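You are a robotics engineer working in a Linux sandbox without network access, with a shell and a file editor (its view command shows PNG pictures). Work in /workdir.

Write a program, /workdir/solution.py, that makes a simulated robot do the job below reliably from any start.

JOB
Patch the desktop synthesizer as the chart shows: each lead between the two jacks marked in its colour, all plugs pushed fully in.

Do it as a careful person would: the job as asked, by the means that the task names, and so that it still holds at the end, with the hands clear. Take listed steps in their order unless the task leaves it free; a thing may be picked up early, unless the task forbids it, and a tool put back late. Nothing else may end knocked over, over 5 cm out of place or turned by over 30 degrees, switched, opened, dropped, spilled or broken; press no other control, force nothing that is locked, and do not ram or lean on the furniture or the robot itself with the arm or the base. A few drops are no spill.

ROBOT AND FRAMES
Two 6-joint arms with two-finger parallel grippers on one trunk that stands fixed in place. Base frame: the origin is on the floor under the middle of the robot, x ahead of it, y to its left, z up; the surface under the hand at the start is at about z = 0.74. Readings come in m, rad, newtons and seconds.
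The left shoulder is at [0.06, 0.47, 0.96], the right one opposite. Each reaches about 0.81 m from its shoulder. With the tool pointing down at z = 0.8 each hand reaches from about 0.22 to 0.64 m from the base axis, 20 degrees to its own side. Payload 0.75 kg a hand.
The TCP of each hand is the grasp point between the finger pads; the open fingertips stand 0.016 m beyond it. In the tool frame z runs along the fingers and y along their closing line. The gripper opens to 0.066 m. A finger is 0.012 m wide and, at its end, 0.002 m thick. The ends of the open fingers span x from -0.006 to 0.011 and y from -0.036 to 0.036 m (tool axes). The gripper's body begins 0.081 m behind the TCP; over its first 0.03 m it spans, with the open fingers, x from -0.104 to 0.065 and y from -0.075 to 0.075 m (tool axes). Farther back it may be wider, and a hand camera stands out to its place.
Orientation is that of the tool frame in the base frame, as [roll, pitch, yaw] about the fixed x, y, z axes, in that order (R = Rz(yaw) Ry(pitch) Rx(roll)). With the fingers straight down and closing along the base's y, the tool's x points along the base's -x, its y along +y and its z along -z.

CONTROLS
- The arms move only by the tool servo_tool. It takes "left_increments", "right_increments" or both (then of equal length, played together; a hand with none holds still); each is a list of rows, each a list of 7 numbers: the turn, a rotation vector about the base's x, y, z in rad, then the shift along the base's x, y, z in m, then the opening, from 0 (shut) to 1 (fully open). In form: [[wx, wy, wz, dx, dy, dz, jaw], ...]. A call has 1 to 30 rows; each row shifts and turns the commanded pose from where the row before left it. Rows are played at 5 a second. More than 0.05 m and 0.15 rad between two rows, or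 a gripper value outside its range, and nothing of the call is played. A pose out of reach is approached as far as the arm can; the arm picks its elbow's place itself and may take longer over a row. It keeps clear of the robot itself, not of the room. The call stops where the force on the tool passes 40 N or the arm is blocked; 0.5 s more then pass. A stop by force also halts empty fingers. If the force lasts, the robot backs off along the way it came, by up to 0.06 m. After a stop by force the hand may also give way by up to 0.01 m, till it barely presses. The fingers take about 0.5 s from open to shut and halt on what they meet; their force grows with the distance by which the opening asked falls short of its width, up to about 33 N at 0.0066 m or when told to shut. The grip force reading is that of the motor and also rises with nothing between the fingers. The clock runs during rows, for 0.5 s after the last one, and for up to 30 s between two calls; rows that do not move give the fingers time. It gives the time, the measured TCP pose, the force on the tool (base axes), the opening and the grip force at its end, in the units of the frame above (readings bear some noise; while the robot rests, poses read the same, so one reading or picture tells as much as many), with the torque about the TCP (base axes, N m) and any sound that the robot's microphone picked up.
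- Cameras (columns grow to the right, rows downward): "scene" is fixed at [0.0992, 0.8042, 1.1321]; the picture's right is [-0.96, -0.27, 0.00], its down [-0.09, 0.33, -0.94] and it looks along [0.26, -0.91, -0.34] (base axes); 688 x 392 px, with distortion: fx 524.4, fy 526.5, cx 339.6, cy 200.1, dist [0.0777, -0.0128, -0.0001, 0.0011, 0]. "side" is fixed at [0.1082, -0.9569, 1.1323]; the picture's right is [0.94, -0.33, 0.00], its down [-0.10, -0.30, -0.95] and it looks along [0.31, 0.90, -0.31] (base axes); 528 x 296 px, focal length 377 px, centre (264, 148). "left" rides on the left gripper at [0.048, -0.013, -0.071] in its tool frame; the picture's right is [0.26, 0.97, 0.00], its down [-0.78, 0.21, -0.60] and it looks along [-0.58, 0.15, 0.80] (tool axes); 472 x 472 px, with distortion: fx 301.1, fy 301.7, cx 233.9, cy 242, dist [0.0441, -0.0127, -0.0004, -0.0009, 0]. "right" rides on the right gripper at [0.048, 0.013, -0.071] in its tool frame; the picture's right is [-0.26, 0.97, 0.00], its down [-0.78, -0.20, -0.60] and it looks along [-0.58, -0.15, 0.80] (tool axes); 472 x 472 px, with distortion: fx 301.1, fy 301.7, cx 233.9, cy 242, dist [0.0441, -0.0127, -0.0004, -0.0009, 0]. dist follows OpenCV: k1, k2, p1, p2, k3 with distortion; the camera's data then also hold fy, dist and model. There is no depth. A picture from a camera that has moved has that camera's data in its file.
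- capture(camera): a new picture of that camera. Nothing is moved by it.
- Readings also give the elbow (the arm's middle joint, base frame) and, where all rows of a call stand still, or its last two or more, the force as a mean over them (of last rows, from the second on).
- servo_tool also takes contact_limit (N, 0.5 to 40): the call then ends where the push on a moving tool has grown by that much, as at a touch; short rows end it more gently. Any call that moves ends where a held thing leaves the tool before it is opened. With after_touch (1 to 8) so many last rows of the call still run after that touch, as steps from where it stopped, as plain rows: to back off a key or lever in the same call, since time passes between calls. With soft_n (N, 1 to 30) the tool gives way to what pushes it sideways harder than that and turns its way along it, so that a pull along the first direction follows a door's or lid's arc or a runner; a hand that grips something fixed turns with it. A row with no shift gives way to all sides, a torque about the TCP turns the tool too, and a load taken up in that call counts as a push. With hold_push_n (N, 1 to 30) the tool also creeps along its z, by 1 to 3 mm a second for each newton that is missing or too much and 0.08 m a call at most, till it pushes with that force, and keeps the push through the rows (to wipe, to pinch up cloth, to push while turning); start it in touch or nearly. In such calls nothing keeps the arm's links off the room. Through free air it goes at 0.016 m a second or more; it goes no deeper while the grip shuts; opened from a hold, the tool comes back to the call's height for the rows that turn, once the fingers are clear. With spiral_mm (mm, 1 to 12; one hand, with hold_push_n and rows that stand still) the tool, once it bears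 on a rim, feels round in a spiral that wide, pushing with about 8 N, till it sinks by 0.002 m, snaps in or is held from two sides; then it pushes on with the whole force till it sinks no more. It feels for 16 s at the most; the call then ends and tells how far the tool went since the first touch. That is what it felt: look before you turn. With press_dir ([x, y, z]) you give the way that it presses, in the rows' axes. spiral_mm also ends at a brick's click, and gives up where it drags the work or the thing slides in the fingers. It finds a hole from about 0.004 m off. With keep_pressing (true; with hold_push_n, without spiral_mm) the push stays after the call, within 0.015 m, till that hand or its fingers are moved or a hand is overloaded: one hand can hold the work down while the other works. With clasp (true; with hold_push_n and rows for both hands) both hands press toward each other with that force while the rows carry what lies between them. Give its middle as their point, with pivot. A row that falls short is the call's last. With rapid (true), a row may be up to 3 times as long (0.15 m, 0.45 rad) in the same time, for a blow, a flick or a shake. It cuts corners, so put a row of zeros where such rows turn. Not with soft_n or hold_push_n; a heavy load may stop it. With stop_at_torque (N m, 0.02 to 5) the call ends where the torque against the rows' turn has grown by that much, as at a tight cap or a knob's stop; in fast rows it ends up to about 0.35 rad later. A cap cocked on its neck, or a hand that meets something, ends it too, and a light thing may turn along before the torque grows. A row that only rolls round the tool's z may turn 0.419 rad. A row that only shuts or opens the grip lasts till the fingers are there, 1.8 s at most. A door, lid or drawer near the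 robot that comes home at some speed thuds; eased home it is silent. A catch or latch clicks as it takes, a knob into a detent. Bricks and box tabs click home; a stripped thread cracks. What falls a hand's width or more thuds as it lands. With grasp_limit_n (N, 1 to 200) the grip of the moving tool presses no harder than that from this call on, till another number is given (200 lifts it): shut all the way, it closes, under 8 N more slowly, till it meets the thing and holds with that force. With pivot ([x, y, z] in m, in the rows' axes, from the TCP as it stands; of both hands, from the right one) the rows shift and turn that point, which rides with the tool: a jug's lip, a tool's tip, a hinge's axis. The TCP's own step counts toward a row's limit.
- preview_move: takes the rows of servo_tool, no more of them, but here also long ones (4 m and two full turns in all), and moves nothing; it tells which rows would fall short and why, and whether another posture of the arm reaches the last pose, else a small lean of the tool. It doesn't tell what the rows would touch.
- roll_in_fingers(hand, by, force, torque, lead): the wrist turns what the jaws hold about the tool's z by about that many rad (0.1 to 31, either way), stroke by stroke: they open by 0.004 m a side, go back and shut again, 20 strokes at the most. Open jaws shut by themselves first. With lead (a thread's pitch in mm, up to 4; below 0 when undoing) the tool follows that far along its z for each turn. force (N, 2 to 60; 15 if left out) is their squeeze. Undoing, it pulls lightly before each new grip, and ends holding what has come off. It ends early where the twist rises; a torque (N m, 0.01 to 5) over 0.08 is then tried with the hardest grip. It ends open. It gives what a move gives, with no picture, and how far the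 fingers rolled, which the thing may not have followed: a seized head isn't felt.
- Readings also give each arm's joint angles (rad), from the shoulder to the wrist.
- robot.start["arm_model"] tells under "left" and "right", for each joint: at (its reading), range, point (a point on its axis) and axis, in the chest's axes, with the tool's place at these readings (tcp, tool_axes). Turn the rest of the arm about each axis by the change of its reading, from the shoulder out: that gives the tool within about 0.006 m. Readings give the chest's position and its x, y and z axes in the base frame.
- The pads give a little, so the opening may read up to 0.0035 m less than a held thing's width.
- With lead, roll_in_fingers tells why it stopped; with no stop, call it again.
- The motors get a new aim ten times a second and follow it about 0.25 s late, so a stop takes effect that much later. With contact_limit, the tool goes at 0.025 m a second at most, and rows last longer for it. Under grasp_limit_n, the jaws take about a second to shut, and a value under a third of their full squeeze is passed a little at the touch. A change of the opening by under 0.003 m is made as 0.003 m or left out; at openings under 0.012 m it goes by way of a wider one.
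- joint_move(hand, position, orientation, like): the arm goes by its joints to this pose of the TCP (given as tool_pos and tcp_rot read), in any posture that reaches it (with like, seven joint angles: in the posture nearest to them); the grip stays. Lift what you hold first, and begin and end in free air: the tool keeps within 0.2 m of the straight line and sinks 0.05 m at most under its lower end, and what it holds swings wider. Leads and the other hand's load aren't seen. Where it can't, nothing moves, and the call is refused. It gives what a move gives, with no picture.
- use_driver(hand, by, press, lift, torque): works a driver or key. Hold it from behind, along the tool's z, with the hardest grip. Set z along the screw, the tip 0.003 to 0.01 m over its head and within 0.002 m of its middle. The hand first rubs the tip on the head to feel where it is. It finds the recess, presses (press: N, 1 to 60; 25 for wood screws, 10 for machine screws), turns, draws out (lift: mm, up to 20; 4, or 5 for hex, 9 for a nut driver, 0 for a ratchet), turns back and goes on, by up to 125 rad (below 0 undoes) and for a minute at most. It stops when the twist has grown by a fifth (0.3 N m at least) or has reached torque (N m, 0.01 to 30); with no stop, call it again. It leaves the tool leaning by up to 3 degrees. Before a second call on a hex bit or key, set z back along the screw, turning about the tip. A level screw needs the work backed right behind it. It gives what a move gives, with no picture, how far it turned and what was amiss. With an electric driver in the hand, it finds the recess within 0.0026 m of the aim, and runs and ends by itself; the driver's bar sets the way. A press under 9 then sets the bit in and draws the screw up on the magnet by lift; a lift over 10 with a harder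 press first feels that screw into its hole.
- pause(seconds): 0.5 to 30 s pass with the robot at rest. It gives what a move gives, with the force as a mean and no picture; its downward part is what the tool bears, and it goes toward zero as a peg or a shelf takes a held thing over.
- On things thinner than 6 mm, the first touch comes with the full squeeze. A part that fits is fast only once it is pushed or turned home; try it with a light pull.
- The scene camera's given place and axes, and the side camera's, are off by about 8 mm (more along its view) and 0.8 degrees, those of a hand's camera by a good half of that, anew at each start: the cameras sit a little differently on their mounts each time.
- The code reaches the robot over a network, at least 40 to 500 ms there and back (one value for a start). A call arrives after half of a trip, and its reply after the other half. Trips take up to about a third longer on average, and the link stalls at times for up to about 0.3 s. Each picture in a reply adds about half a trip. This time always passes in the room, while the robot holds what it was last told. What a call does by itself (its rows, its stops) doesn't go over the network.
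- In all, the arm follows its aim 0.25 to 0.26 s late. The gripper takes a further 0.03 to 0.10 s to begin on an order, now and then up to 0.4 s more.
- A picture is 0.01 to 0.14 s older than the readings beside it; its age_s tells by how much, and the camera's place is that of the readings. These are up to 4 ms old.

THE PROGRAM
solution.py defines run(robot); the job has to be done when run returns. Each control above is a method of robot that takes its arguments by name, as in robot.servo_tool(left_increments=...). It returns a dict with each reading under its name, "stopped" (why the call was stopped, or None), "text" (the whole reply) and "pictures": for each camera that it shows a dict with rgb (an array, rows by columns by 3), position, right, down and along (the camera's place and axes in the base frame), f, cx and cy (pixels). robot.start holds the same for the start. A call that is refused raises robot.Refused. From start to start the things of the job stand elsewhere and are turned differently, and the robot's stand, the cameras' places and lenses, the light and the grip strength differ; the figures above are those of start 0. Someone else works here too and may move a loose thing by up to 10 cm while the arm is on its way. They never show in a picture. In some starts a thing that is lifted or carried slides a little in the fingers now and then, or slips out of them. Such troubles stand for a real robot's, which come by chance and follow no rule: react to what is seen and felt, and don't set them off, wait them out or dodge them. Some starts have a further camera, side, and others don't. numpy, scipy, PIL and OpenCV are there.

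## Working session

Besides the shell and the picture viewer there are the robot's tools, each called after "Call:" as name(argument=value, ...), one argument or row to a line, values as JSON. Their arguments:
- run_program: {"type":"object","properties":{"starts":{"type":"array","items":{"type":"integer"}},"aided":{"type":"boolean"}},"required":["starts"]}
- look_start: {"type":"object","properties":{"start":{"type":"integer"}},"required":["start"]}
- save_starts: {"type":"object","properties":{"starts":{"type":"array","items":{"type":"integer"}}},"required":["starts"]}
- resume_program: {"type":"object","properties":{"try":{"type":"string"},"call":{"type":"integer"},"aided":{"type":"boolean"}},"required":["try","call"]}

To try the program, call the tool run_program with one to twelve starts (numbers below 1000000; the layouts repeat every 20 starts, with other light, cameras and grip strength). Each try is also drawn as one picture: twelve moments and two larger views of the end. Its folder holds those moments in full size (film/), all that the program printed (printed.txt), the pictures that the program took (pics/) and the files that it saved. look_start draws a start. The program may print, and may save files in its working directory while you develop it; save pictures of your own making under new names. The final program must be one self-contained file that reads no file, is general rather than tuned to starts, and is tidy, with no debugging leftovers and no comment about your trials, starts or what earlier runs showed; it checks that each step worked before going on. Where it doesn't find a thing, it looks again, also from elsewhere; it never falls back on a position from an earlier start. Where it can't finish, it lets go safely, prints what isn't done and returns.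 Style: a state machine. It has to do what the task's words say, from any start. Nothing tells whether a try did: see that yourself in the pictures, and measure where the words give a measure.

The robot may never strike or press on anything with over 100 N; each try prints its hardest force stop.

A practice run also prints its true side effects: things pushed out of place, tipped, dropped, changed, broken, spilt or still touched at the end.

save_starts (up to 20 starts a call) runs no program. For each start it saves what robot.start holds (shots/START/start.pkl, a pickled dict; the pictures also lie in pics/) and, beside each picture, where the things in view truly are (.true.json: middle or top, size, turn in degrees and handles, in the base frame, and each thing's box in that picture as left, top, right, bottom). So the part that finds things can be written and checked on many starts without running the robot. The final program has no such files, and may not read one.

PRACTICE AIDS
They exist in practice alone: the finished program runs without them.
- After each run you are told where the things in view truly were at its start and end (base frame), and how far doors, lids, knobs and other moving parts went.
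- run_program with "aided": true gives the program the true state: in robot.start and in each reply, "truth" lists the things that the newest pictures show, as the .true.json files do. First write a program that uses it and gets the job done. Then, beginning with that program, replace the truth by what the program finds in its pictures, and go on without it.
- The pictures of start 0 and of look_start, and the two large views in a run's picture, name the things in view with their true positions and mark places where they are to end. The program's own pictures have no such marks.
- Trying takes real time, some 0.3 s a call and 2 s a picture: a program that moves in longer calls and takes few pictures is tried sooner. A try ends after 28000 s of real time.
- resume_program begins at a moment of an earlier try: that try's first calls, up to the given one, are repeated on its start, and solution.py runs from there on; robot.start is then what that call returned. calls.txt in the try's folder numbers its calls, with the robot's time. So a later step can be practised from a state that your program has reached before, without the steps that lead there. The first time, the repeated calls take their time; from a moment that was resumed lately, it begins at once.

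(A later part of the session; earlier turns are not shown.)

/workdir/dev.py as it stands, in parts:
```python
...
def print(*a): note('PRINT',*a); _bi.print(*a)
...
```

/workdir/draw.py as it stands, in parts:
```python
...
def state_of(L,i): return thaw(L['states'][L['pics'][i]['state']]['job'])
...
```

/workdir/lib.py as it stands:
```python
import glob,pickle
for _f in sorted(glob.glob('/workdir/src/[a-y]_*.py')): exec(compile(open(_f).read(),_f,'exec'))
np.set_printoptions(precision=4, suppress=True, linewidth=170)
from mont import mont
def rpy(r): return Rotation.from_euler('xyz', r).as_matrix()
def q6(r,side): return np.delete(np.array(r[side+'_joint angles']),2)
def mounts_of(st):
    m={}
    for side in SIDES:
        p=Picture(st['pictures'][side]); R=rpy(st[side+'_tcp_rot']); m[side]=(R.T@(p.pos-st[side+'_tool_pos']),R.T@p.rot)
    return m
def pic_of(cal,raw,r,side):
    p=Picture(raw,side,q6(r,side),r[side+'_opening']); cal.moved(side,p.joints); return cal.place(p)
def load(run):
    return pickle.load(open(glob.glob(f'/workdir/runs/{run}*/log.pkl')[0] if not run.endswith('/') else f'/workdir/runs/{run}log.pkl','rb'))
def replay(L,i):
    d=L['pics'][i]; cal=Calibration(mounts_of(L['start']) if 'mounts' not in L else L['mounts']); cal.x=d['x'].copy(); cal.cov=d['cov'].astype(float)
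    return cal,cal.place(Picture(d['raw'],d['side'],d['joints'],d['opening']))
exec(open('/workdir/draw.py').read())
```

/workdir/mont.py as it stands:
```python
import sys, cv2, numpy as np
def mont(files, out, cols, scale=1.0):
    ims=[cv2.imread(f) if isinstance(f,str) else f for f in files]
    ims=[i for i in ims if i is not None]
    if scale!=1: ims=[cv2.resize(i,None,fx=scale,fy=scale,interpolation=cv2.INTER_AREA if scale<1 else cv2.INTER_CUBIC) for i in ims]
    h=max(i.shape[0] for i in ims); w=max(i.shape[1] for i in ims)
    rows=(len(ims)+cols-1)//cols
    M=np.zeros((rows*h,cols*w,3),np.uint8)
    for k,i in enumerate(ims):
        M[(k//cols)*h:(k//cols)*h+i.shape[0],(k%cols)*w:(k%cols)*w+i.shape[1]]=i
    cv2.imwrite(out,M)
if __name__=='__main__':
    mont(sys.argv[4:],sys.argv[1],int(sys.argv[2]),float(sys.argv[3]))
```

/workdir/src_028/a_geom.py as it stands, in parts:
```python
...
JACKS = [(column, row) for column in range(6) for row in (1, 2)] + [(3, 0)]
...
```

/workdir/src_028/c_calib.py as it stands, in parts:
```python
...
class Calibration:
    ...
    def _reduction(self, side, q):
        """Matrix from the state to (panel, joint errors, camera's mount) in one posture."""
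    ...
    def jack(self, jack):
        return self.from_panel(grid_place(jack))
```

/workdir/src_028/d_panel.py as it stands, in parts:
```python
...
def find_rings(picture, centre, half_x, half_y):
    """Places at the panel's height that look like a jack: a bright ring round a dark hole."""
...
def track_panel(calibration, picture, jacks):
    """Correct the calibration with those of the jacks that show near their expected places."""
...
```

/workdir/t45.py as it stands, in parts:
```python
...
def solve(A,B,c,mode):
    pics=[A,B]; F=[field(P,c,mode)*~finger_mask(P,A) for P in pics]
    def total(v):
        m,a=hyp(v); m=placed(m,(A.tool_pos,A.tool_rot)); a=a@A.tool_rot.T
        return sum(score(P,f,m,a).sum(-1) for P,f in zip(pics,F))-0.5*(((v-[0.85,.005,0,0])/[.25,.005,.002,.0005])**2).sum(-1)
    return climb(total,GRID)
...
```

```bash
cd /workdir && cat src/k_room.py src/m_hand.py
```

```text
# --------------------------------------------------------------------------
# Keeping clear of things
# --------------------------------------------------------------------------

PLATFORM_LOW, PLATFORM_HIGH = np.array([-1.0, -1.0, 0.0]), np.array([0.168, 1.0, 0.838])
DESK_LOW, DESK_HIGH = np.array([-0.205, -0.44, -0.1]), np.array([0.16, 0.44, 0.1])
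CASE_LOW, CASE_HIGH = np.array([-0.064, -0.166, -0.1]), np.array([0.086, 0.166, 0.0])
CHART_LOW, CHART_HIGH = np.array([-0.16, -0.21, -0.1]), np.array([0.125, 0.21, 0.005])
KNOB_RADIUS, KNOB_HEIGHT = 0.009, 0.016
SEATED_HEIGHT = 0.05    # a seated plug with the stiff start of its cable


def box_points(low, high):
    ranges = [np.linspace(a, b, int((b - a) / 0.016) + 2) for a, b in zip(low, high)]
    points = np.stack(np.meshgrid(*ranges), axis=-1).reshape(-1, 3)
    return points[(np.isclose(points, low) | np.isclose(points, high)).any(axis=1)]


# The gripper's body with its wrist, and its two cameras, in tool axes.
PALM_POINTS = np.vstack([box_points((-0.026, -0.075, -0.111), (0.026, 0.075, -0.081)),
                         box_points((-0.03, -0.03, -0.2), (0.03, 0.03, -0.185))])
CAMERA_POINTS = np.vstack([box_points((0.042, -0.026, -0.097), (0.065, 0.026, -0.076)),
                           box_points((-0.102, -0.023, -0.135), (-0.065, 0.023, -0.096))])
BODY_POINTS = np.vstack([PALM_POINTS, CAMERA_POINTS])
HAND_BALLS = np.array([[0, sign * y, z, radius] for sign in (-1, 1)
                       for y, z, radius in ((0.035, 0.005, 0.012), (0.045, -0.045, 0.02), (0.045, -0.096, 0.035))]
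                      + [[-0.075, 0, -0.105, 0.04], [0.048, 0, -0.085, 0.025], [0, 0, -0.15, 0.04], [0, 0, -0.2, 0.04]])


SHUT_FINGERS = np.array([(x, sign * y, TIP_Z - back) for back in np.linspace(0, 0.072, 13) for sign in (-1, 1)
                         for x in (TIP_BACK - BACK_SLOPE * back, TIP_FRONT + FRONT_SLOPE * back)
                         for y in (0.0001 + INNER_SLOPE * back, TIP_THICKNESS + OUTER_SLOPE * back)])


def finger_points(opening):
    return SHUT_FINGERS + np.sign(SHUT_FINGERS) * [0, opening / 2, 0]


OPEN_HAND = np.vstack([BODY_POINTS, finger_points(FULL_OPENING)])


def placed(points, pose):
    return pose[0] + points @ pose[1].T


def box_gap(points, low, high):
    beyond = np.maximum(low - points, points - high)
    return (np.linalg.norm(np.maximum(beyond, 0), axis=1) + np.minimum(beyond.max(axis=1), 0)).min()


def post_gaps(local, spots, radius, height):
    """Gaps between points in the panel's frame and an upright post at each of the spots."""
    feet = np.reshape([grid_place(spot)[:2] for spot in spots], (-1, 1, 2))
    out = np.linalg.norm(local[:, :2] - feet, axis=2) - radius
    above = local[:, 2] - height
    return np.where(above > 0, np.hypot(np.maximum(out, 0), above), out).min(axis=1)


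def room_gap(calibration, points, seated=()):
    """Least distance of points from the platform, the synthesizer, its seated plugs and the chart."""
    local = calibration.to_panel(points)
    return min(box_gap(points, PLATFORM_LOW, PLATFORM_HIGH),
               box_gap(local, CASE_LOW, CASE_HIGH),
               box_gap((local - CHART_MIDDLE) @ rot_y(-CHART_SLOPE), CHART_LOW, CHART_HIGH),
               *post_gaps(local, KNOBS, KNOB_RADIUS, KNOB_HEIGHT),
               *post_gaps(local, seated, BARREL_RADIUS, SEATED_HEIGHT))


def room_below(calibration, pose, seated):
    """How far a hand that holds a plug can go straight down."""
    points, depth = placed(OPEN_HAND, pose), 0.0
    while min(room_gap(calibration, points - depth * UP, seated), points[:, 2].min() - depth - MAT_Z) > 0.04:
        depth += 0.005
    return depth


def near_platform(pose):
    """Whether the robot itself would hold back from a pose, as it reads it."""
    return any(box_gap(placed(points, pose), PLATFORM_LOW, PLATFORM_HIGH) < margin
               for points, margin in ((PALM_POINTS, 0.015), (CAMERA_POINTS, 0.006), (finger_points(0.03), 0.018)))


def on_desk(calibration, point):
    return point[0] > PLATFORM_HIGH[0] and box_gap(calibration.to_panel([point]), DESK_LOW, DESK_HIGH) < 0


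def floor_under(calibration, point):
    """The height of what a thing at this place would lie on."""
    local = calibration.to_panel(point)[:2]
    return PANEL_Z if np.all((local > CASE_LOW[:2]) & (local < CASE_HIGH[:2])) else MAT_Z


def arm_balls(side, q):
    origins, _ = links(side, q)
    forearm = np.linspace(origins[3], origins[2], 6)[1:]
    return np.vstack([placed(HAND_BALLS[:, :3], forward(side, q)), forearm]), np.append(HAND_BALLS[:, 3], [0.035] * 5)


def arms_gap(side, q, other_q):
    """Least distance between the two arms."""
    (first, first_radii), (second, second_radii) = arm_balls(side, q), arm_balls(OTHER[side], other_q)
    return (np.linalg.norm(first[:, None] - second, axis=2) - first_radii[:, None] - second_radii).min()


# --------------------------------------------------------------------------
# Moving a hand
# --------------------------------------------------------------------------

TRAVEL_Z = 0.925    # a held plug hangs clear of the seated plugs' cables at this height of the TCP
BEARING_FORCE = 15  # more upward force than the joints' friction ever feigns


class Trouble(Exception):
    """A step could not be done."""


def azimuth_of(rot):
    return np.arctan2(-rot[0, 1], rot[1, 1])


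def shifted(pose, shift):
    return pose[0] + shift, pose[1]


def drawn_back(pose, distance):
    return shifted(pose, -distance * pose[1][:, 2])


def raised(pose):
    return shifted(pose, max(TRAVEL_Z - pose[0][2], 0) * UP)


def between(start, end, pace):
    """Poses from start to end: the place moves straight, azimuth and lean change evenly."""
    swing = wrap(azimuth_of(end[1]) - azimuth_of(start[1]))
    first, last = (rot_z(-azimuth_of(rot)) @ rot for _, rot in (start, end))
    tilt = turn_between(first, last)
    count = int(max(np.linalg.norm(end[0] - start[0]) / pace, np.hypot(swing, np.linalg.norm(tilt)) / (4.5 * pace))) + 1
    return [(start[0] + share * (end[0] - start[0]),
             rot_z(azimuth_of(start[1]) + share * swing) @ turn(share * tilt) @ first)
            for share in np.arange(1, count + 1) / count]


class Hand:
    """One arm, moved in true poses: the calibration and the joints' friction are allowed for."""

    # How far each joint trails its command while it moves (rad), and its stiffness (N m / rad).
    TRAIL = np.array([0.0033, 0.0135, 0.008, 0.003, 0.0025, 0.003])
    STIFFNESS = np.array([51.0, 250.0, 260.0, 84.0, 110.0, 10.0])
    # The range in which the joints are used: short of their ends, and of a straight elbow or wrist.
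    LOW = np.array([-2.0, -1.2, 0.55, -2.7, 0.22, -2.85])
    HIGH = np.array([2.0, 1.15, 2.75, 2.7, 2.1, 2.85])
    STOPS = np.array([2.9, 1.18, 3.0, 2.92, 2.15, 2.92])    # on the way, no joint is taken farther than this either way

    def __init__(self, robot, side, calibration, readings):
        self.robot, self.side, self.calibration, self.readings = robot, side, calibration, readings
        self.lead = np.zeros(6)     # how far each joint's command is ahead of the joint
        self.jaw = FULL_OPENING
        self.parked = False
        self.setbacks = []          # postures in which something went wrong
        self.hold_ups = 0           # how often it was held back

    def reading(self, name):
        return np.array(self.readings[f"{self.side}_{name}"], float)

    @property
    def opening(self):
        return float(self.reading("opening"))

    def read_pose(self):
        return self.reading("tool_pos"), Rotation.from_euler("xyz", self.reading("tcp_rot")).as_matrix()

    @property
    def joints(self):
        """The joint angles; worked out from the pose, which is read more finely, where the two agree."""
        coarse = np.delete(self.reading("joint angles"), 2)
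        fine = inverse(self.side, *self.read_pose())
        return fine if np.abs(fine - coarse).max() < 0.02 else coarse

    def pose(self):
        return self.calibration.true_pose(self.side, self.joints, *self.read_pose())

    def look(self):
        raw = self.robot.capture(camera=self.side)["pictures"][self.side]
        self.calibration.moved(self.side, self.joints)
        return self.calibration.place(Picture(raw, self.side, self.joints, self.opening))

    def aim_for(self, pose):
        return self.calibration.read_joints(self.side, *pose)

    def posture(self, pose):
        """The joint readings for a pose, if they lie within the range in use."""
        q = self.aim_for(pose)
        usable = np.all((q > self.LOW) & (q < self.HIGH)) and not near_platform(forward(self.side, q))
        return q if usable else None

    def strain(self, q):
        """Grows as a posture nears the ends of the joints' range, or one in which something went wrong."""
        ends = (np.exp((self.LOW - q) / 0.15) + np.exp((q - self.HIGH) / 0.15)).sum()
        return ends + sum(np.exp(-((q - other) ** 2).sum() / 0.25 ** 2) for other in self.setbacks)

    def command(self, commands):
        """Take the joints' commands through these values; gives the text of the last reply."""
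        rows, pose = [], forward(self.side, self.joints + self.lead)
        for command in [*commands, commands[-1]]:
            before, pose = pose, forward(self.side, command)
            step = np.concatenate([turn_between(before[1], pose[1]), pose[0] - before[0]])
            parts = int(max(np.linalg.norm(step[:3]) / 0.145, np.linalg.norm(step[3:]) / 0.048)) + 1
            rows += [[*(step / parts).tolist(), self.jaw / FULL_OPENING]] * parts
        self.parked = False
        for first in range(0, len(rows), 30):
            reply = self.robot.servo_tool(**{f"{self.side}_increments": rows[first:first + 30]})
            self.readings.update(reply)
            self.calibration.moved(self.side, self.joints)
            if reply["stopped"] or "out of reach" in reply["text"]:
                self.lead, self.hold_ups = np.zeros(6), self.hold_ups + 1
                raise Trouble(f"the {self.side} hand was held back: {reply['stopped'] or 'out of reach'}")
        self.lead = commands[-1] - self.joints
        return reply["text"]

    def follow(self, aims, learn=1.0):
        """Take the joints through these readings, leading each by its friction.

        A share of what they end up missing by is learnt, unless the hand bears on something: the next move makes up for it.
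        """
        turning, lead = self.joints, np.clip(self.lead, -self.TRAIL, self.TRAIL)
        aims, commands = np.clip(aims, -self.STOPS, self.STOPS), []
        for aim in aims:
            going = (np.abs(aim - turning) > 0.001) | ((aim - turning) * lead > 0)
            lead = np.where(going, np.sign(aim - turning) * self.TRAIL, lead)
            turning = np.where(going, aim, turning)
            commands.append(aim + lead)
        self.command(commands)
        if self.reading("ft_force")[2] < BEARING_FORCE:
            self.lead = self.lead - learn * (aims[-1] - self.joints)

    def move(self, pose, pace=0.02):
        """Go to a true pose along a straight line; pace is the distance per row."""
        self.follow([self.aim_for(on_way) for on_way in between(self.pose(), pose, pace)])

    def rise(self, distance):
        self.move(shifted(self.pose(), distance * UP), pace=0.008)

    def back_off(self, distance):
        self.move(drawn_back(self.pose(), distance), pace=0.008)

    def withdraw(self):
        """Draw the fingers back along their length as far as is easy, so that no cable stays hooked on them."""
        for distance in (0.045, 0.03, 0.015):
            if self.posture(drawn_back(self.pose(), distance)) is not None:
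                self.back_off(distance)
                break

    def run_in(self, pose, back=UP):
        """Joint readings that lead onto a pose with every joint under way, so that friction acts alike each time."""
        aim = self.aim_for(pose)
        before = self.aim_for(shifted(pose, 0.008 * back)) - aim
        before = np.where(before < -0.002, -1, 1) * np.maximum(np.abs(before), 0.009)
        return [aim + share * before for share in (1, 1, 0.6, 0.3, 0)]

    def settle(self, pose, tolerance, back=UP):
        """Run in onto a pose, again if need be; gives how far the TCP is off."""
        for learn in (1.0, 0.7, 0.5):
            self.follow(self.run_in(pose, back), learn)
            off = self.pose()[0] - pose[0]
            if np.linalg.norm(off) < tolerance:
                break
        return off

    def travel(self, pose, pace=0.03):
        """Go up, across by the joints, and down to a pose."""
        here = self.pose()
        start, end = raised(here), raised(pose)
        first, last = self.aim_for(start), self.aim_for(end)
        count = int(max(np.linalg.norm(end[0] - start[0]) / pace, np.abs(last - first).max() / (4.5 * pace))) + 1
        across = []
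        for q in np.linspace(first, last, count + 1)[1:]:
            on_way = forward(self.side, q)
            lifted = inverse(self.side, *raised(on_way))
            across.append(lifted if on_way[0][2] < TRAVEL_Z - 0.015 and np.abs(lifted - q).max() < 0.8 else q)
        up, down = ([self.aim_for(on_way) for on_way in between(*leg, 0.7 * pace)] for leg in ((here, start), (end, pose)))
        self.follow(up + across + down)

    def park(self):
        if not self.parked:
            inward = INWARD[self.side]
            self.travel((np.array([0.3, -0.38 * inward, 1.0]), leaning(0.3 * inward, 0.1)), pace=0.04)
            self.parked = True

    def set_jaw(self, width):
        self.jaw = width
        self.command([self.joints + self.lead])

    def holds(self, width):
        """Whether the fingers are shut on something about this wide; the pads give a little."""
        return self.jaw == 0 and 0.3 * width < self.opening < width + 0.0015

    def pose_to_see(self, target, rot, distance, row=130):
        """Tool pose that has a point in the middle of a row of the camera's picture."""
        mount_pos, mount_rot = self.calibration.camera_in_tool(self.side)
        sight = mount_rot @ unit([0.0, (row - 240) / 300, 1.0])
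        return target - rot @ (mount_pos + distance * sight), rot

    def view_of(self, target, azimuth, lean, distance, row=130):
        """The pose within reach, and with room round it, that is nearest to the wished one for seeing a point."""
        outward = np.arctan2(*(target - shoulder(self.side))[1::-1])
        changes = itertools.product(np.arange(-0.4, 1.05 - lean, 0.1), np.arange(0, 1.1, 0.25), (0.0, 0.03, 0.06))
        for more, share, farther in sorted(changes, key=lambda change: max(0, -2.5 * change[0]) + np.dot(change, (1, 0.3, 10))):
            pose = self.pose_to_see(target, leaning(azimuth + share * wrap(outward - azimuth), lean + more), distance + farther, row)
            if self.posture(pose) is not None and room_gap(self.calibration, placed(OPEN_HAND, pose), JACKS) > 0.02:
                return pose
        raise Trouble(f"the {self.side} hand can't get a view of {np.round(target, 2)}")


class Push:
    """A hand that goes straight down or up from a pose, step by step.

    What it falls short by is force; the soft joints are led so that this force
    stays upright and acts at the given point (in tool axes).
    """

    def __init__(self, hand, pose, point):
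        self.hand, self.pose, aim = hand, pose, hand.aim_for(pose)
        self.start = forward(hand.side, aim)
        torques = downward_torques(hand.side, aim, placed(point, self.start))
        self.lead_per_newton = torques / hand.STIFFNESS
        self.give = torques @ self.lead_per_newton
        self.friction = np.sign(self.aim_at(0.005) - aim) * hand.TRAIL
        self.depth, self.force, self.heard = 0.0, 0.0, ""

    def aim_at(self, depth):
        return inverse(self.hand.side, *shifted(self.start, -depth * UP))

    def take_stock(self, wanted):
        self.depth = self.start[0][2] - self.hand.read_pose()[0][2]
        self.force += (wanted - self.depth) / self.give

    def step(self, distance):
        """Drive the hand on by a distance: in part as travel, and in part as the force that it takes up if it is held."""
        if self.force * distance < 0:
            self.force = 0.0
        wanted = self.depth + 0.3 * distance
        self.force += 0.7 * distance / self.give
        lead = np.sign(distance) * self.friction + self.force * self.lead_per_newton
        self.heard += self.hand.command([self.aim_at(wanted) + lead])
        self.take_stock(wanted)

    def land(self):
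        """Come down through the pose, and on until something is in the way."""
        hand = self.hand
        hand.follow(hand.run_in(self.pose) + [self.aim_at(0.0015), self.aim_at(0.003)], learn=0.0)
        self.friction = hand.joints + hand.lead - self.aim_at(0.003)
        self.take_stock(0.003)
        while self.force < (5.5 if self.depth < 0.0015 else 9.0) and self.depth < 0.005:
            self.step(0.0025)

    def press(self, depth, force):
        """Go on down until a snap is heard, or as far as this depth or force; gives whether it snapped."""
        while "snap" not in self.heard and self.force < force and self.depth < depth:
            self.step(0.004)
        self.relax()
        return "snap" in self.heard

    def pull(self, height, force):
        """Go up by a height, with this force at the most; gives whether it got there."""
        while self.force > -force and self.depth > -height:
            self.step(-0.005)
        self.relax()
        return self.depth <= -height

    def relax(self):
        joints = self.hand.joints
        self.hand.command([joints + self.hand.lead / 2, joints])
        self.force = 0.0
```

```bash
cd /workdir && cat src/n_plan.py; ls runs | tr '\n' ' '; df -h . | tail -1
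```

```text
# --------------------------------------------------------------------------
# Choosing grips, ways in and the order of work
# --------------------------------------------------------------------------

# at: where along the plug the fingers close; swing: the angle from the fingers to its axis, toward the camera.
Grip = namedtuple("Grip", "side at swing twist")
WayIn = namedtuple("WayIn", "side azimuth cost blockers")

ON_BARREL, ON_PIN = -0.005, 0.021
PICK_OPENING, RELEASE_OPENING = 0.03, 0.022
# With this swing a plug can be taken from the mat, the hand leaning over its cable, and be put in upright.
SWING = 0.86
PASSING_COST = 2.5


def held_with(grip, colour=None):
    """The plug in tool axes, as a grip is meant to hold it."""
    axis = np.array([np.sin(grip.swing), 0.0, np.cos(grip.swing)])
    return Plug(colour, PAD - grip.at * axis, axis)


def swing_of(held):
    return np.arctan2(held.axis[0], held.axis[2])


def gripped_width(grip):
    return 2 * (PIN_RADIUS if grip.at == ON_PIN else BARREL_RADIUS)


def pose_on(plug, grip, roll=0.0, level=None):
    """Tool pose of a grip on a plug; the closing line is rolled about the plug from a given one, or from level."""
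    axis = rot_z(grip.twist) @ plug.axis
    closing = turn(roll * axis) @ (np.sign(grip.swing) * unit(np.cross(axis, UP)) if level is None else level)
    rot = np.column_stack([np.cross(closing, axis), closing, axis]) @ rot_y(-grip.swing)
    return plug.middle + grip.at * plug.axis - rot @ PAD, rot


def pick_pose(calibration, plug, grip):
    """Tool pose of a grip on a lying plug, with the fingertips just clear of what it lies on."""
    pose = pose_on(plug, grip)
    lowest = placed(finger_points(PICK_OPENING), pose)[:, 2].min()
    return shifted(pose, max(0.0, floor_under(calibration, plug.middle) + 0.001 - lowest) * UP)


def pick_cost(hand, plug, grip, seated):
    """How awkward it is to take or lay a plug with this grip; infinite if it can't be done."""
    pose = pick_pose(hand.calibration, plug, grip)
    q = hand.posture(pose)
    if q is None or hand.posture(shifted(pose, 0.03 * UP)) is None:
        return np.inf
    body = placed(BODY_POINTS, pose)
    body = min(room_gap(hand.calibration, body, seated), body[:, 2].min() - MAT_Z)
    fingers = room_gap(hand.calibration, placed(finger_points(PICK_OPENING), shifted(pose, 0.008 * UP)), seated)
    if body < 0.006 or fingers < 0.002:
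        return np.inf
    return hand.strain(q) + np.exp((0.006 - body) / 0.006) + np.exp((0.002 - fingers) / 0.005) + 20 * grip.twist ** 2


def is_ready(grip, side):
    """Whether a plug held with this grip can be put in by the hand of this side."""
    return grip[:3] == (side, ON_BARREL, SWING)


def is_passed(grip, side):
    """Whether it gets there from hand to hand: that hand always takes the barrel, the other one the pin."""
    return not is_ready(grip, side) and (grip.side == side) == (grip.at == ON_BARREL)


def grip_choices(hands, plug, side, seated):
    """The grips by which a lying plug can come to be put in by the hand of this side, each with its cost."""
    other = OTHER[side]
    choices = [(0.0, Grip(side, ON_BARREL, SWING, twist)) for twist in (0.0, 0.12, -0.12, 0.24, -0.24)]
    for sign in (1, -1):
        choices += [(PASSING_COST + abs(swing - 1.85), Grip(other, ON_PIN, sign * swing, 0.0)) for swing in (1.57, 1.85, 2.15)]
        for swing in (0.95, 1.25, 1.57, 1.9):
            choices += [(2 * PASSING_COST + abs(swing - 1.25), Grip(side, ON_BARREL, sign * swing, 0.0)),
                        (4 * PASSING_COST + abs(swing - 1.25), Grip(other, ON_BARREL, sign * swing, 0.0))]
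    choices = [(cost + pick_cost(hands[grip.side], plug, grip, seated), grip) for cost, grip in choices]
    return [(cost, grip) for cost, grip in choices if cost < np.inf]


def upright_pose(held, tip, azimuth):
    """Tool pose that has a held plug upright, with its pin's tip at a place."""
    rot = leaning(azimuth, swing_of(held))
    return tip - rot @ (held.middle + PIN_TIP * held.axis), rot


def ways_in(hand, jack, held):
    """Every way for a hand to bring a plug into a jack, with the jacks whose plugs would be in the way."""
    ways, calibration = [], hand.calibration
    for azimuth in INWARD[hand.side] * np.arange(-0.6, 2.0, 0.1):
        home = upright_pose(held, calibration.jack(jack) - HOME_DEPTH * UP, azimuth)
        postures = [hand.posture(pose) for pose in (home, shifted(home, 0.04 * UP))]
        if any(q is None for q in postures) or near_platform(drawn_back(home, 0.025)):
            continue
        body, fingers = placed(BODY_POINTS, home), placed(finger_points(RELEASE_OPENING), home)
        gap = room_gap(calibration, body)
        if gap < 0.005 or room_gap(calibration, fingers) < 0.002:
            continue
        between_fingers = placed(SHUT_FINGERS * [1, 0, 1], home)
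        gaps = post_gaps(calibration.to_panel(np.vstack([body, fingers, between_fingers])), JACKS, BARREL_RADIUS, SEATED_HEIGHT)
        blockers = {other: 3 * np.exp((0.003 - gap) / 0.003) for other, gap in zip(JACKS, gaps) if other != jack}
        bend = min(q[4] for q in postures)
        cost = 2 * hand.strain(postures[0]) + ((bend - 0.6) / 0.4) ** 2 + np.exp((0.005 - gap) / 0.006) + 0.6 * abs(azimuth)
        ways.append(WayIn(hand.side, azimuth, cost, blockers))
    return ways


def next_jack(calibration, ways, patch, seated, lying):
    """The jack to fill next, so that the whole rest of the job goes most easily.

    ways holds the ways into each jack that is still to be filled. A lead that is begun is best
    finished at once, and leads that lie nearer the synthesizer are best taken before those beyond.
    """
    jacks = list(ways)
    stages = np.arange(2 ** len(jacks))
    filled = {jack: np.full(len(stages), jack in seated) for jack in patch}
    filled.update({jack: (stages >> k) % 2 == 1 for k, jack in enumerate(jacks)})
    ends_in = {colour: sum(1 * filled[jack] for jack in patch if patch[jack] == colour) for colour in COLOURS}
    across = {colour: np.mean([calibration.to_panel(plug.middle)[1] for plug in plugs]) for colour, plugs in lying.items() if plugs}
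    costs = []
    for jack in jacks:
        colour = patch[jack]
        cost = np.min([way.cost + sum(way.blockers[other] * filled[other] for other in patch if other != jack)
                       for way in ways[jack]], axis=0)
        for other in set(COLOURS) - {colour}:
            cost += 1.0 * (ends_in[other] == 1)
            if colour in across and other in across and 0 < across[other] / across[colour] < 1:
                cost += 0.3 * (ends_in[other] == 0)
        if colour in across:
            cost += 1.0 * (ends_in[colour] == 0) * abs(across[colour] - grid_place(jack)[1])
        costs.append(cost)
    rest = np.zeros(len(stages))
    for stage in stages[-2::-1]:
        totals = [np.inf if stage >> k & 1 else cost[stage] + rest[stage | 1 << k] for k, cost in enumerate(costs)]
        rest[stage] = min(totals)
    return jacks[int(np.argmin(totals))]


# --------------------------------------------------------------------------
# Choosing where the hands meet, watch and lay down
# --------------------------------------------------------------------------

Meeting = namedtuple("Meeting", "pose grip roll")   # the giver's pose, and how the taker grips
STAND_OFF = 0.035


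def taking_pose(held, giver_pose, grip, roll):
    """Tool pose of a grip on a plug that the other hand holds."""
    plug = Plug(held.colour, placed(held.middle, giver_pose), giver_pose[1] @ held.axis)
    return pose_on(plug, grip, roll, giver_pose[1][:, 1])


def taking_gaps(held, grip, roll):
    """How far the taker's fingertips, and the rest of it, stay from the hand that gives a plug."""
    pose, fingers = taking_pose(held, (np.zeros(3), np.eye(3)), grip, roll), finger_points(RELEASE_OPENING)
    taker_body, taker_fingers = placed(BODY_POINTS, pose), placed(fingers, pose)
    return (cdist(taker_fingers, fingers).min(),
            min(cdist(taker_body, np.vstack([BODY_POINTS, fingers])).min(), cdist(taker_fingers, BODY_POINTS).min()))


def takings(held, giver_grip):
    """The grips with which the other hand can take a held plug without touching the giver: (cost, grip, roll)."""
    side = OTHER[giver_grip.side]
    grips = ([Grip(side, ON_BARREL, SWING, 0.0)] if giver_grip.at == ON_PIN
             else [Grip(side, ON_PIN, swing, 0.0) for swing in (1.85, -1.85, 2.15, -2.15)])
    found = []
    for grip, roll in itertools.product(grips, np.arange(-np.pi, np.pi, np.pi / 12)):
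        tips, bodies = taking_gaps(held, grip, roll)
        if abs(np.sin(roll)) > 0.6 and tips > 0.003 and bodies > 0.03:
            found.append((np.cos(roll) ** 2 + 2 * np.exp((0.005 - tips) / 0.003) + np.exp((0.03 - bodies) / 0.015), grip, roll))
    return found


def best_meeting(giver, taker, held, giver_grip, anchor):
    """Where to pass a plug from hand to hand, in the air before the synthesizer; anchor is the lead's other end."""

    def effort(hand, pose):
        q = hand.posture(pose)
        if q is None or placed(BODY_POINTS, pose)[:, 2].min() < TRAVEL_Z - 0.03:
            return np.inf
        return hand.strain(q) + 0.15 * np.abs(q - hand.joints)[3:].sum()

    offers = []
    for y, azimuth, lean, spin in itertools.product((-0.06, 0.0, 0.06), np.arange(0.3, 2.2, 0.45), np.arange(0.2, 1.3, 0.25),
                                                    np.arange(-np.pi, np.pi, np.pi / 8)):
        middle = np.array([max(giver.calibration.centre[0] - 0.11, 0.29), y, TRAVEL_Z + 0.01])
        rot = leaning(INWARD[giver.side] * azimuth, lean) @ rot_z(spin)
        pose = middle - rot @ held.middle, rot
        cable = 1 + rot @ held.axis @ unit(anchor - middle + 0.3 * UP) + np.exp((np.linalg.norm(anchor - middle) - 0.33) / 0.04)
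        offers.append((effort(giver, pose) + cable, pose))
    least, best, options = np.inf, None, takings(held, giver_grip)
    for offer, pose in sorted(offers, key=lambda entry: entry[0]):
        for cost, grip, roll in options:
            if offer + cost < least:
                taking = taking_pose(held, pose, grip, roll)
                cost += offer + (effort(taker, taking) + effort(taker, drawn_back(taking, 3 * STAND_OFF))) / 2
                if cost < least:
                    least, best = cost, Meeting(pose, grip, roll)
    if best is None:
        raise Trouble(f"there is no way to pass the {held.colour} plug to the {taker.side} hand")
    return best


def laying_place(hand, grip, colour, anchor, seated, avoid):
    """Where to lay a held plug on the mat: in the open, within its cable's reach, and away from the places to avoid."""
    calibration = hand.calibration
    spots = [(-0.115, y) for y in np.arange(-0.3, 0.31, 0.03)] + [(x, y) for x in (-0.06, 0.0) for y in (-0.28, -0.23, 0.23, 0.28)]
    best = (np.inf, None)
    for spot, yaw in itertools.product(spots, np.arange(-np.pi, np.pi, np.pi / 8)):
        laid = Plug(colour, calibration.from_panel([*spot, LYING_Z - PANEL_Z]), heading(yaw))
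        span = np.linalg.norm(anchor - laid.middle)
        crowding = sum(4 * np.exp(-(np.linalg.norm(place - laid.middle) / 0.06) ** 2) for place in avoid)
        cost = crowding + np.exp((span - 0.3) / 0.015) + unit(anchor - laid.middle) @ laid.axis - 4 * min(abs(spot[1]), 0.23)
        if cost < best[0]:
            best = min(best, (cost + pick_cost(hand, laid, grip, seated), laid), key=lambda entry: entry[0])
    if best[1] is None:
        raise Trouble(f"there is no place to lay the {colour} plug")
    return best[1]


def orbit_pose(hand, plug, seated):
    """A pose from which a hand that looks at a plug sees it from another side; None if there is none."""
    calibration, (pos, rot) = hand.calibration, hand.pose()
    views = []
    for angle in (0.6, -0.6, 0.4, -0.4):
        change = turn(angle * unit(plug.axis * [1, 1, 0]))
        pose = plug.middle + change @ (pos - plug.middle), change @ rot
        q = hand.posture(pose)
        if q is not None and room_gap(calibration, placed(OPEN_HAND, pose), seated) > 0.01:
            sight = np.linspace(plug.middle, placed(calibration.camera_in_tool(hand.side)[0], pose), 40)
            views.append((hand.strain(q) - 3 * abs(angle) + 3 * (room_gap(calibration, sight, seated) < 0.005), angle, pose))
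    return min(views)[2] if views else None


def sight_gap(calibration, eye, target, seated):
    """How near a line of sight passes to the seated plugs."""
    return min(post_gaps(calibration.to_panel(np.linspace(target, eye, 40)), seated, BARREL_RADIUS, 0.04), default=1.0)


def watch_poses(watcher, holder_pose, holder_q, jack, seated):
    """Poses from which one hand sees from the side how the other meets a jack, the best first."""
    calibration, ring = watcher.calibration, watcher.calibration.jack(jack)
    facing, inward = azimuth_of(holder_pose[1]), INWARD[watcher.side]
    views = []
    for angle, lean, distance in itertools.product(np.arange(1.2, 2.55, 0.1), (0.45, 0.6, 0.75, 0.9), (0.18, 0.21, 0.24, 0.28, 0.33)):
        pose = watcher.pose_to_see(ring + 0.015 * UP, leaning(facing + inward * angle, lean), distance)
        q = watcher.posture(pose)
        if q is None:
            continue
        apart = arms_gap(watcher.side, q, holder_q)
        if apart < 0.04 or room_gap(calibration, placed(OPEN_HAND, pose)) < 0.045:
            continue
        eye = placed(calibration.camera_in_tool(watcher.side)[0], pose)
        hidden = np.clip(1 - sight_gap(calibration, eye, ring, seated) / 0.014, 0, 1)
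        views.append((watcher.strain(q) + 4 * hidden + ((angle - 1.95) / 0.35) ** 2 + ((lean - 0.75) / 0.3) ** 2 + distance / 0.08, angle, pose))
    views.sort(key=lambda view: view[0])
    unlike = []
    for _, angle, pose in views:
        if all(abs(angle - other) > 0.15 for other, _ in unlike):
            unlike.append((angle, pose))
    return [pose for _, pose in unlike]
002_start1 003_start1 003_start12 003_start7 004_start1 005_start0 005_start11 005_start13 005_start15 005_start2 005_start4 006_start11 006_start13 006_start15 006_start2 006_start4 006_start8 007_start2 008_start2 009_start2 010_start2 011_start2 012_start2 013_start2 014_start2 015_start0 016_start2 017_start0 017_start11 017_start2 018_start2 019_start0 019_start11 020_start0 020_start1 020_start11 020_start13 020_start15 020_start3 021_start1 022_start1 023_start22 023_start24 023_start25 023_start26 023_start27 023_start28 023_start29 023_start30 023_start32 023_start34 023_start36 023_start37 024_start40 024_start41 024_start43 024_start45 024_start46 024_start49 024_start50 024_start51 024_start53 024_start55 024_start58 024_start59 025_start40 025_start43 025_start45 025_start51 025_start53 025_start55 026_start40 026_start43 026_start45 026_start53 026_start55 026_start58 027_start40 028_start60 028_start61 028_start62 028_start63 028_start64 028_start65 028_start66 028_start67 028_start68 028_start69 028_start70 028_start71 029_start60 029_start61 029_start63 029_start73 029_start75 029_start78 r017_start0 r017_start11 r017_start2 /dev/vda        252G   18G   64G  22% /
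```

```bash
cd /workdir && cat > t67.py <<'EOF'
import sys
from lib import *
rows=[]
for run in sys.argv[1:]:
    L=load(run+'/')
    for i,d in enumerate(L['pics']):
        if d['tag'] in('pick','survey'): continue
        J=state_of(L,i); cal,P=replay(L,i); free=[j for j in JACKS if j not in J['seated']]
        rings=find_rings(P,cal.centre,0.11,0.21)
        exp=np.array([cal.jack(j) for j in free]).reshape(-1,3)
        M=cal._reduction(P.side,P.joints); x0=M@cal.x; S=M@cal.cov@M.T
        got={}
        old=cal._update
        def upd(p,res):
            r=old(p,res); got['r']=r; return r
        cal._update=upd
        g=np.linalg.norm(rings[None]-exp[:,None],axis=2) if len(rings) and len(exp) else np.zeros((0,0))
        fit=track_panel(cal,P,free)
        dx=M@cal.x-x0
        sur=dx@np.linalg.solve(S,dx); rr=6.25*np.log1p((got['r']/2.5)**2).sum() if got else 0
        n=len(got['r'])//2 if got else 0
        near=g.min(axis=0) if g.size else np.array([])
        rows.append((run,i,d['tag'],d['side'],len(free),len(rings),n,len(fit),sur,rr,np.median(near[near<0.02])*1000 if (near<0.02).any() else -1,(near>0.012).sum()))
pickle.dump(rows,open(f'/tmp/t67_{sys.argv[1]}.pkl','wb'))
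EOF
(python3 t67.py 028_start6{0,1,2,3,4,5} 029_start61 029_start63 & python3 t67.py 028_start6{6,7,8,9} 028_start7{0,1} 029_start73 029_start78; wait) 2>&1 | tail -5
cat > t68.py <<'EOF'
import pickle,glob,numpy as np
np.set_printoptions(precision=1,suppress=True,linewidth=170)
R=[r for f in glob.glob('/tmp/t67_*.pkl') for r in pickle.load(open(f,'rb'))]
N=[r for r in R if r[0].startswith('028')]
print(len(N))
for lo,hi in((1,1),(2,2),(3,4),(5,20)):
    s=np.array([r[8:11] for r in N if lo<=r[6]<=hi]); print(lo,hi,len(s),'sur',np.percentile(s[:,0],[50,90,99,100]),'res',np.percentile(s[:,1],[50,90,99,100]),'shift',np.percentile(s[:,2],[50,90,99,100]))
print('none',sum(r[6]==0 for r in N)); print('stray',np.bincount([r[11] for r in N]))
for r in sorted(N,key=lambda r:-r[8])[:12]: print(r[:8],np.array(r[8:]))
for run,a,b in(('029_start61',20,30),('029_start61',93,125),('029_start63',84,100)):
    for r in R:
        if r[0]==run and a<=r[1]<=b: print(r[:8],np.array(r[8:]))
EOF
python3 t68.py
```

```text
2147
1 1 700 sur [0.2 1.  2.5 6.8] res [0.  0.1 0.8 2.3] shift [0.5 1.3 3.2 7.1]
2 2 440 sur [0.5 1.6 4.  5.5] res [0.2 0.6 1.6 2.5] shift [0.6 1.6 2.7 3.1]
3 4 400 sur [ 0.7  2.1  4.6 10.2] res [0.4 1.2 3.3 8.1] shift [0.6 1.6 3.6 5.4]
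5 20 134 sur [ 0.9  2.9  8.7 11.4] res [0.8 1.9 2.6 3. ] shift [0.6 2.  3.  3.2]
none 473
stray [2049   88   10]
('028_start70', 35, 'watch', 'left', 11, 5, 5, 5) [11.4  3.   2.4  0. ]
('028_start68', 130, 'take_over', 'left', 4, 5, 4, 4) [10.2  2.1  4.7  1. ]
('028_start69', 35, 'watch', 'left', 11, 7, 7, 7) [9.7 2.2 3.2 0. ]
('028_start67', 131, 'land', 'left', 4, 3, 3, 3) [9.1 1.4 3.6 0. ]
('028_start64', 35, 'watch', 'left', 11, 6, 6, 6) [6.8 1.6 2.7 0. ]
('028_start70', 32, 'find', 'right', 11, 1, 1, 1) [6.8 0.1 7.1 0. ]
('028_start62', 31, 'watch', 'right', 12, 5, 5, 5) [6.1 2.5 2.1 0. ]
('028_start68', 97, 'line_up', 'right', 7, 2, 2, 2) [5.5 1.6 1.2 0. ]
('028_start62', 41, 'watch', 'right', 11, 3, 3, 3) [5.1 0.4 2.1 0. ]
('028_start65', 30, 'land', 'right', 12, 4, 4, 4) [4.9 0.8 1.3 0. ]
('028_start66', 167, 'line_up', 'right', 3, 2, 2, 2) [4.7 0.8 0.5 0. ]
('028_start71', 63, 'check', 'right', 9, 2, 2, 2) [4.6 2.1 0.6 0. ]
('029_start61', 20, 'find', 'left', 12, 0, 0, 0) [ 0.  0. -1.  0.]
('029_start61', 21, 'find', 'left', 12, 0, 0, 0) [ 0.  0. -1.  0.]
('029_start61', 23, 'watch', 'left', 12, 3, 0, 0) [ 0.   0.  19.6  3. ]
('029_start61', 24, 'watch', 'right', 12, 6, 0, 0) [ 0.   0.  18.6  6. ]
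('029_start61', 25, 'find_panel', 'left', 12, 12, 2, 0) [  3.9 112.9  19.6  12. ]
('029_start61', 26, 'find_panel', 'right', 12, 10, 1, 0) [ 0.4 42.9 16.6 10. ]
('029_start61', 27, 'find_panel', 'left', 12, 12, 12, 12) [0.2 0.8 0.8 0. ]
('029_start61', 28, 'find', 'left', 12, 8, 7, 7) [0.8 0.5 0.6 1. ]
('029_start61', 29, 'find', 'left', 12, 8, 3, 3) [0.8 0.3 2.3 0. ]
('029_start61', 93, 'find', 'right', 8, 0, 0, 0) [ 0.  0. -1.  0.]
('029_start61', 94, 'find', 'right', 8, 0, 0, 0) [ 0.  0. -1.  0.]
('029_start61', 96, 'watch', 'right', 8, 2, 2, 0) [ 22.5 120.4  15.8   2. ]
('029_start61', 97, 'watch', 'left', 8, 3, 2, 0) [26.2 86.9 15.1  3. ]
('029_start61', 98, 'find_panel', 'left', 8, 7, 7, 1) [ 57.4 184.8  13.7   5. ]
('029_start61', 99, 'find_panel', 'right', 8, 7, 7, 2) [132.1 118.9  13.    5. ]
('029_start61', 100, 'find', 'right', 8, 4, 4, 0) [ 18.9 156.3   9.2   0. ]
('029_start61', 101, 'find', 'right', 8, 4, 4, 4) [59.7 15.9  9.3  0. ]
('029_start61', 102, 'find', 'right', 8, 5, 5, 2) [95.2 65.3  9.3  0. ]
('029_start61', 103, 'find', 'right', 8, 4, 4, 3) [29.2 26.3  6.2  0. ]
('029_start61', 105, 'watch', 'left', 8, 4, 4, 1) [ 35.  135.2  14.    4. ]
('029_start61', 106, 'watch', 'right', 8, 3, 3, 0) [ 14.6 167.   12.4   3. ]
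('029_start61', 107, 'watch', 'left', 8, 4, 4, 0) [  2.  128.5   2.9   0. ]
('029_start61', 108, 'watch', 'right', 8, 2, 2, 0) [ 4.4 87.6  9.   0. ]
('029_start61', 109, 'find_panel', 'left', 8, 7, 7, 2) [ 51.5 174.6  11.6   3. ]
('029_start61', 110, 'find', 'left', 8, 1, 1, 0) [16.2 42.  13.1  1. ]
('029_start61', 111, 'find', 'left', 8, 4, 4, 1) [20.1 89.  10.3  0. ]
('029_start61', 113, 'watch', 'right', 8, 3, 3, 0) [68.6 86.7 12.1  2. ]
('029_start61', 114, 'watch', 'left', 8, 0, 0, 0) [ 0.  0. -1.  0.]
('029_start61', 115, 'find_panel', 'left', 8, 7, 7, 2) [ 35.7 179.3  10.8   0. ]
('029_start61', 116, 'find_panel', 'right', 8, 7, 7, 7) [120.6  25.6   9.2   0. ]
('029_start61', 117, 'find', 'right', 8, 2, 2, 0) [39.7 33.5  7.5  0. ]
('029_start61', 118, 'find', 'right', 8, 3, 3, 1) [44.1 40.   8.2  0. ]
('029_start61', 120, 'watch', 'right', 8, 1, 1, 0) [ 3.  47.2 11.   0. ]
('029_start61', 121, 'watch', 'left', 8, 5, 2, 0) [12.3 28.4 10.1  0. ]
('029_start61', 122, 'find_panel', 'left', 8, 6, 6, 1) [ 25.7 156.4   8.7   0. ]
('029_start61', 123, 'find_panel', 'right', 8, 7, 7, 7) [98.4 13.9  8.8  0. ]
('029_start61', 124, 'find', 'right', 8, 4, 4, 1) [29.3 57.8  4.8  0. ]
('029_start61', 125, 'find', 'right', 8, 3, 3, 3) [18.6 17.9  6.5  0. ]
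('029_start63', 84, 'find', 'right', 8, 0, 0, 0) [ 0.  0. -1.  0.]
('029_start63', 85, 'find', 'right', 8, 0, 0, 0) [ 0.  0. -1.  0.]
('029_start63', 87, 'watch', 'right', 8, 1, 1, 0) [10.1 79.6 14.5  1. ]
('029_start63', 88, 'watch', 'left', 8, 3, 3, 1) [14.  37.4 11.7  1. ]
('029_start63', 89, 'line_up', 'right', 8, 2, 2, 0) [  4.5 128.   12.7   1. ]
('029_start63', 90, 'line_up', 'left', 8, 2, 2, 1) [ 0.2 17.9  1.2  0. ]
('029_start63', 91, 'land', 'right', 8, 2, 2, 0) [  2.8 126.4  11.5   1. ]
('029_start63', 92, 'land', 'left', 8, 2, 1, 1) [2.9 8.6 1.3 1. ]
('029_start63', 93, 'press', 'right', 8, 2, 2, 0) [  2.7 122.6  11.    0. ]
('029_start63', 94, 'press', 'left', 8, 1, 1, 1) [3.2 2.9 1.3 0. ]
('029_start63', 95, 'watch', 'right', 8, 1, 1, 0) [ 7.5 51.4 12.8  1. ]
('029_start63', 96, 'watch', 'left', 8, 5, 3, 1) [ 7.8 41.7  9.6  0. ]
('029_start63', 97, 'line_up', 'right', 8, 1, 1, 0) [ 1.5 52.4 12.6  1. ]
('029_start63', 98, 'line_up', 'left', 8, 4, 2, 1) [ 1.5 21.5  4.7  0. ]
('029_start63', 99, 'land', 'right', 8, 1, 1, 0) [ 1.1 52.9 12.6  1. ]
('029_start63', 100, 'land', 'left', 8, 3, 2, 1) [ 1.1 20.6  2.9  0. ]
```

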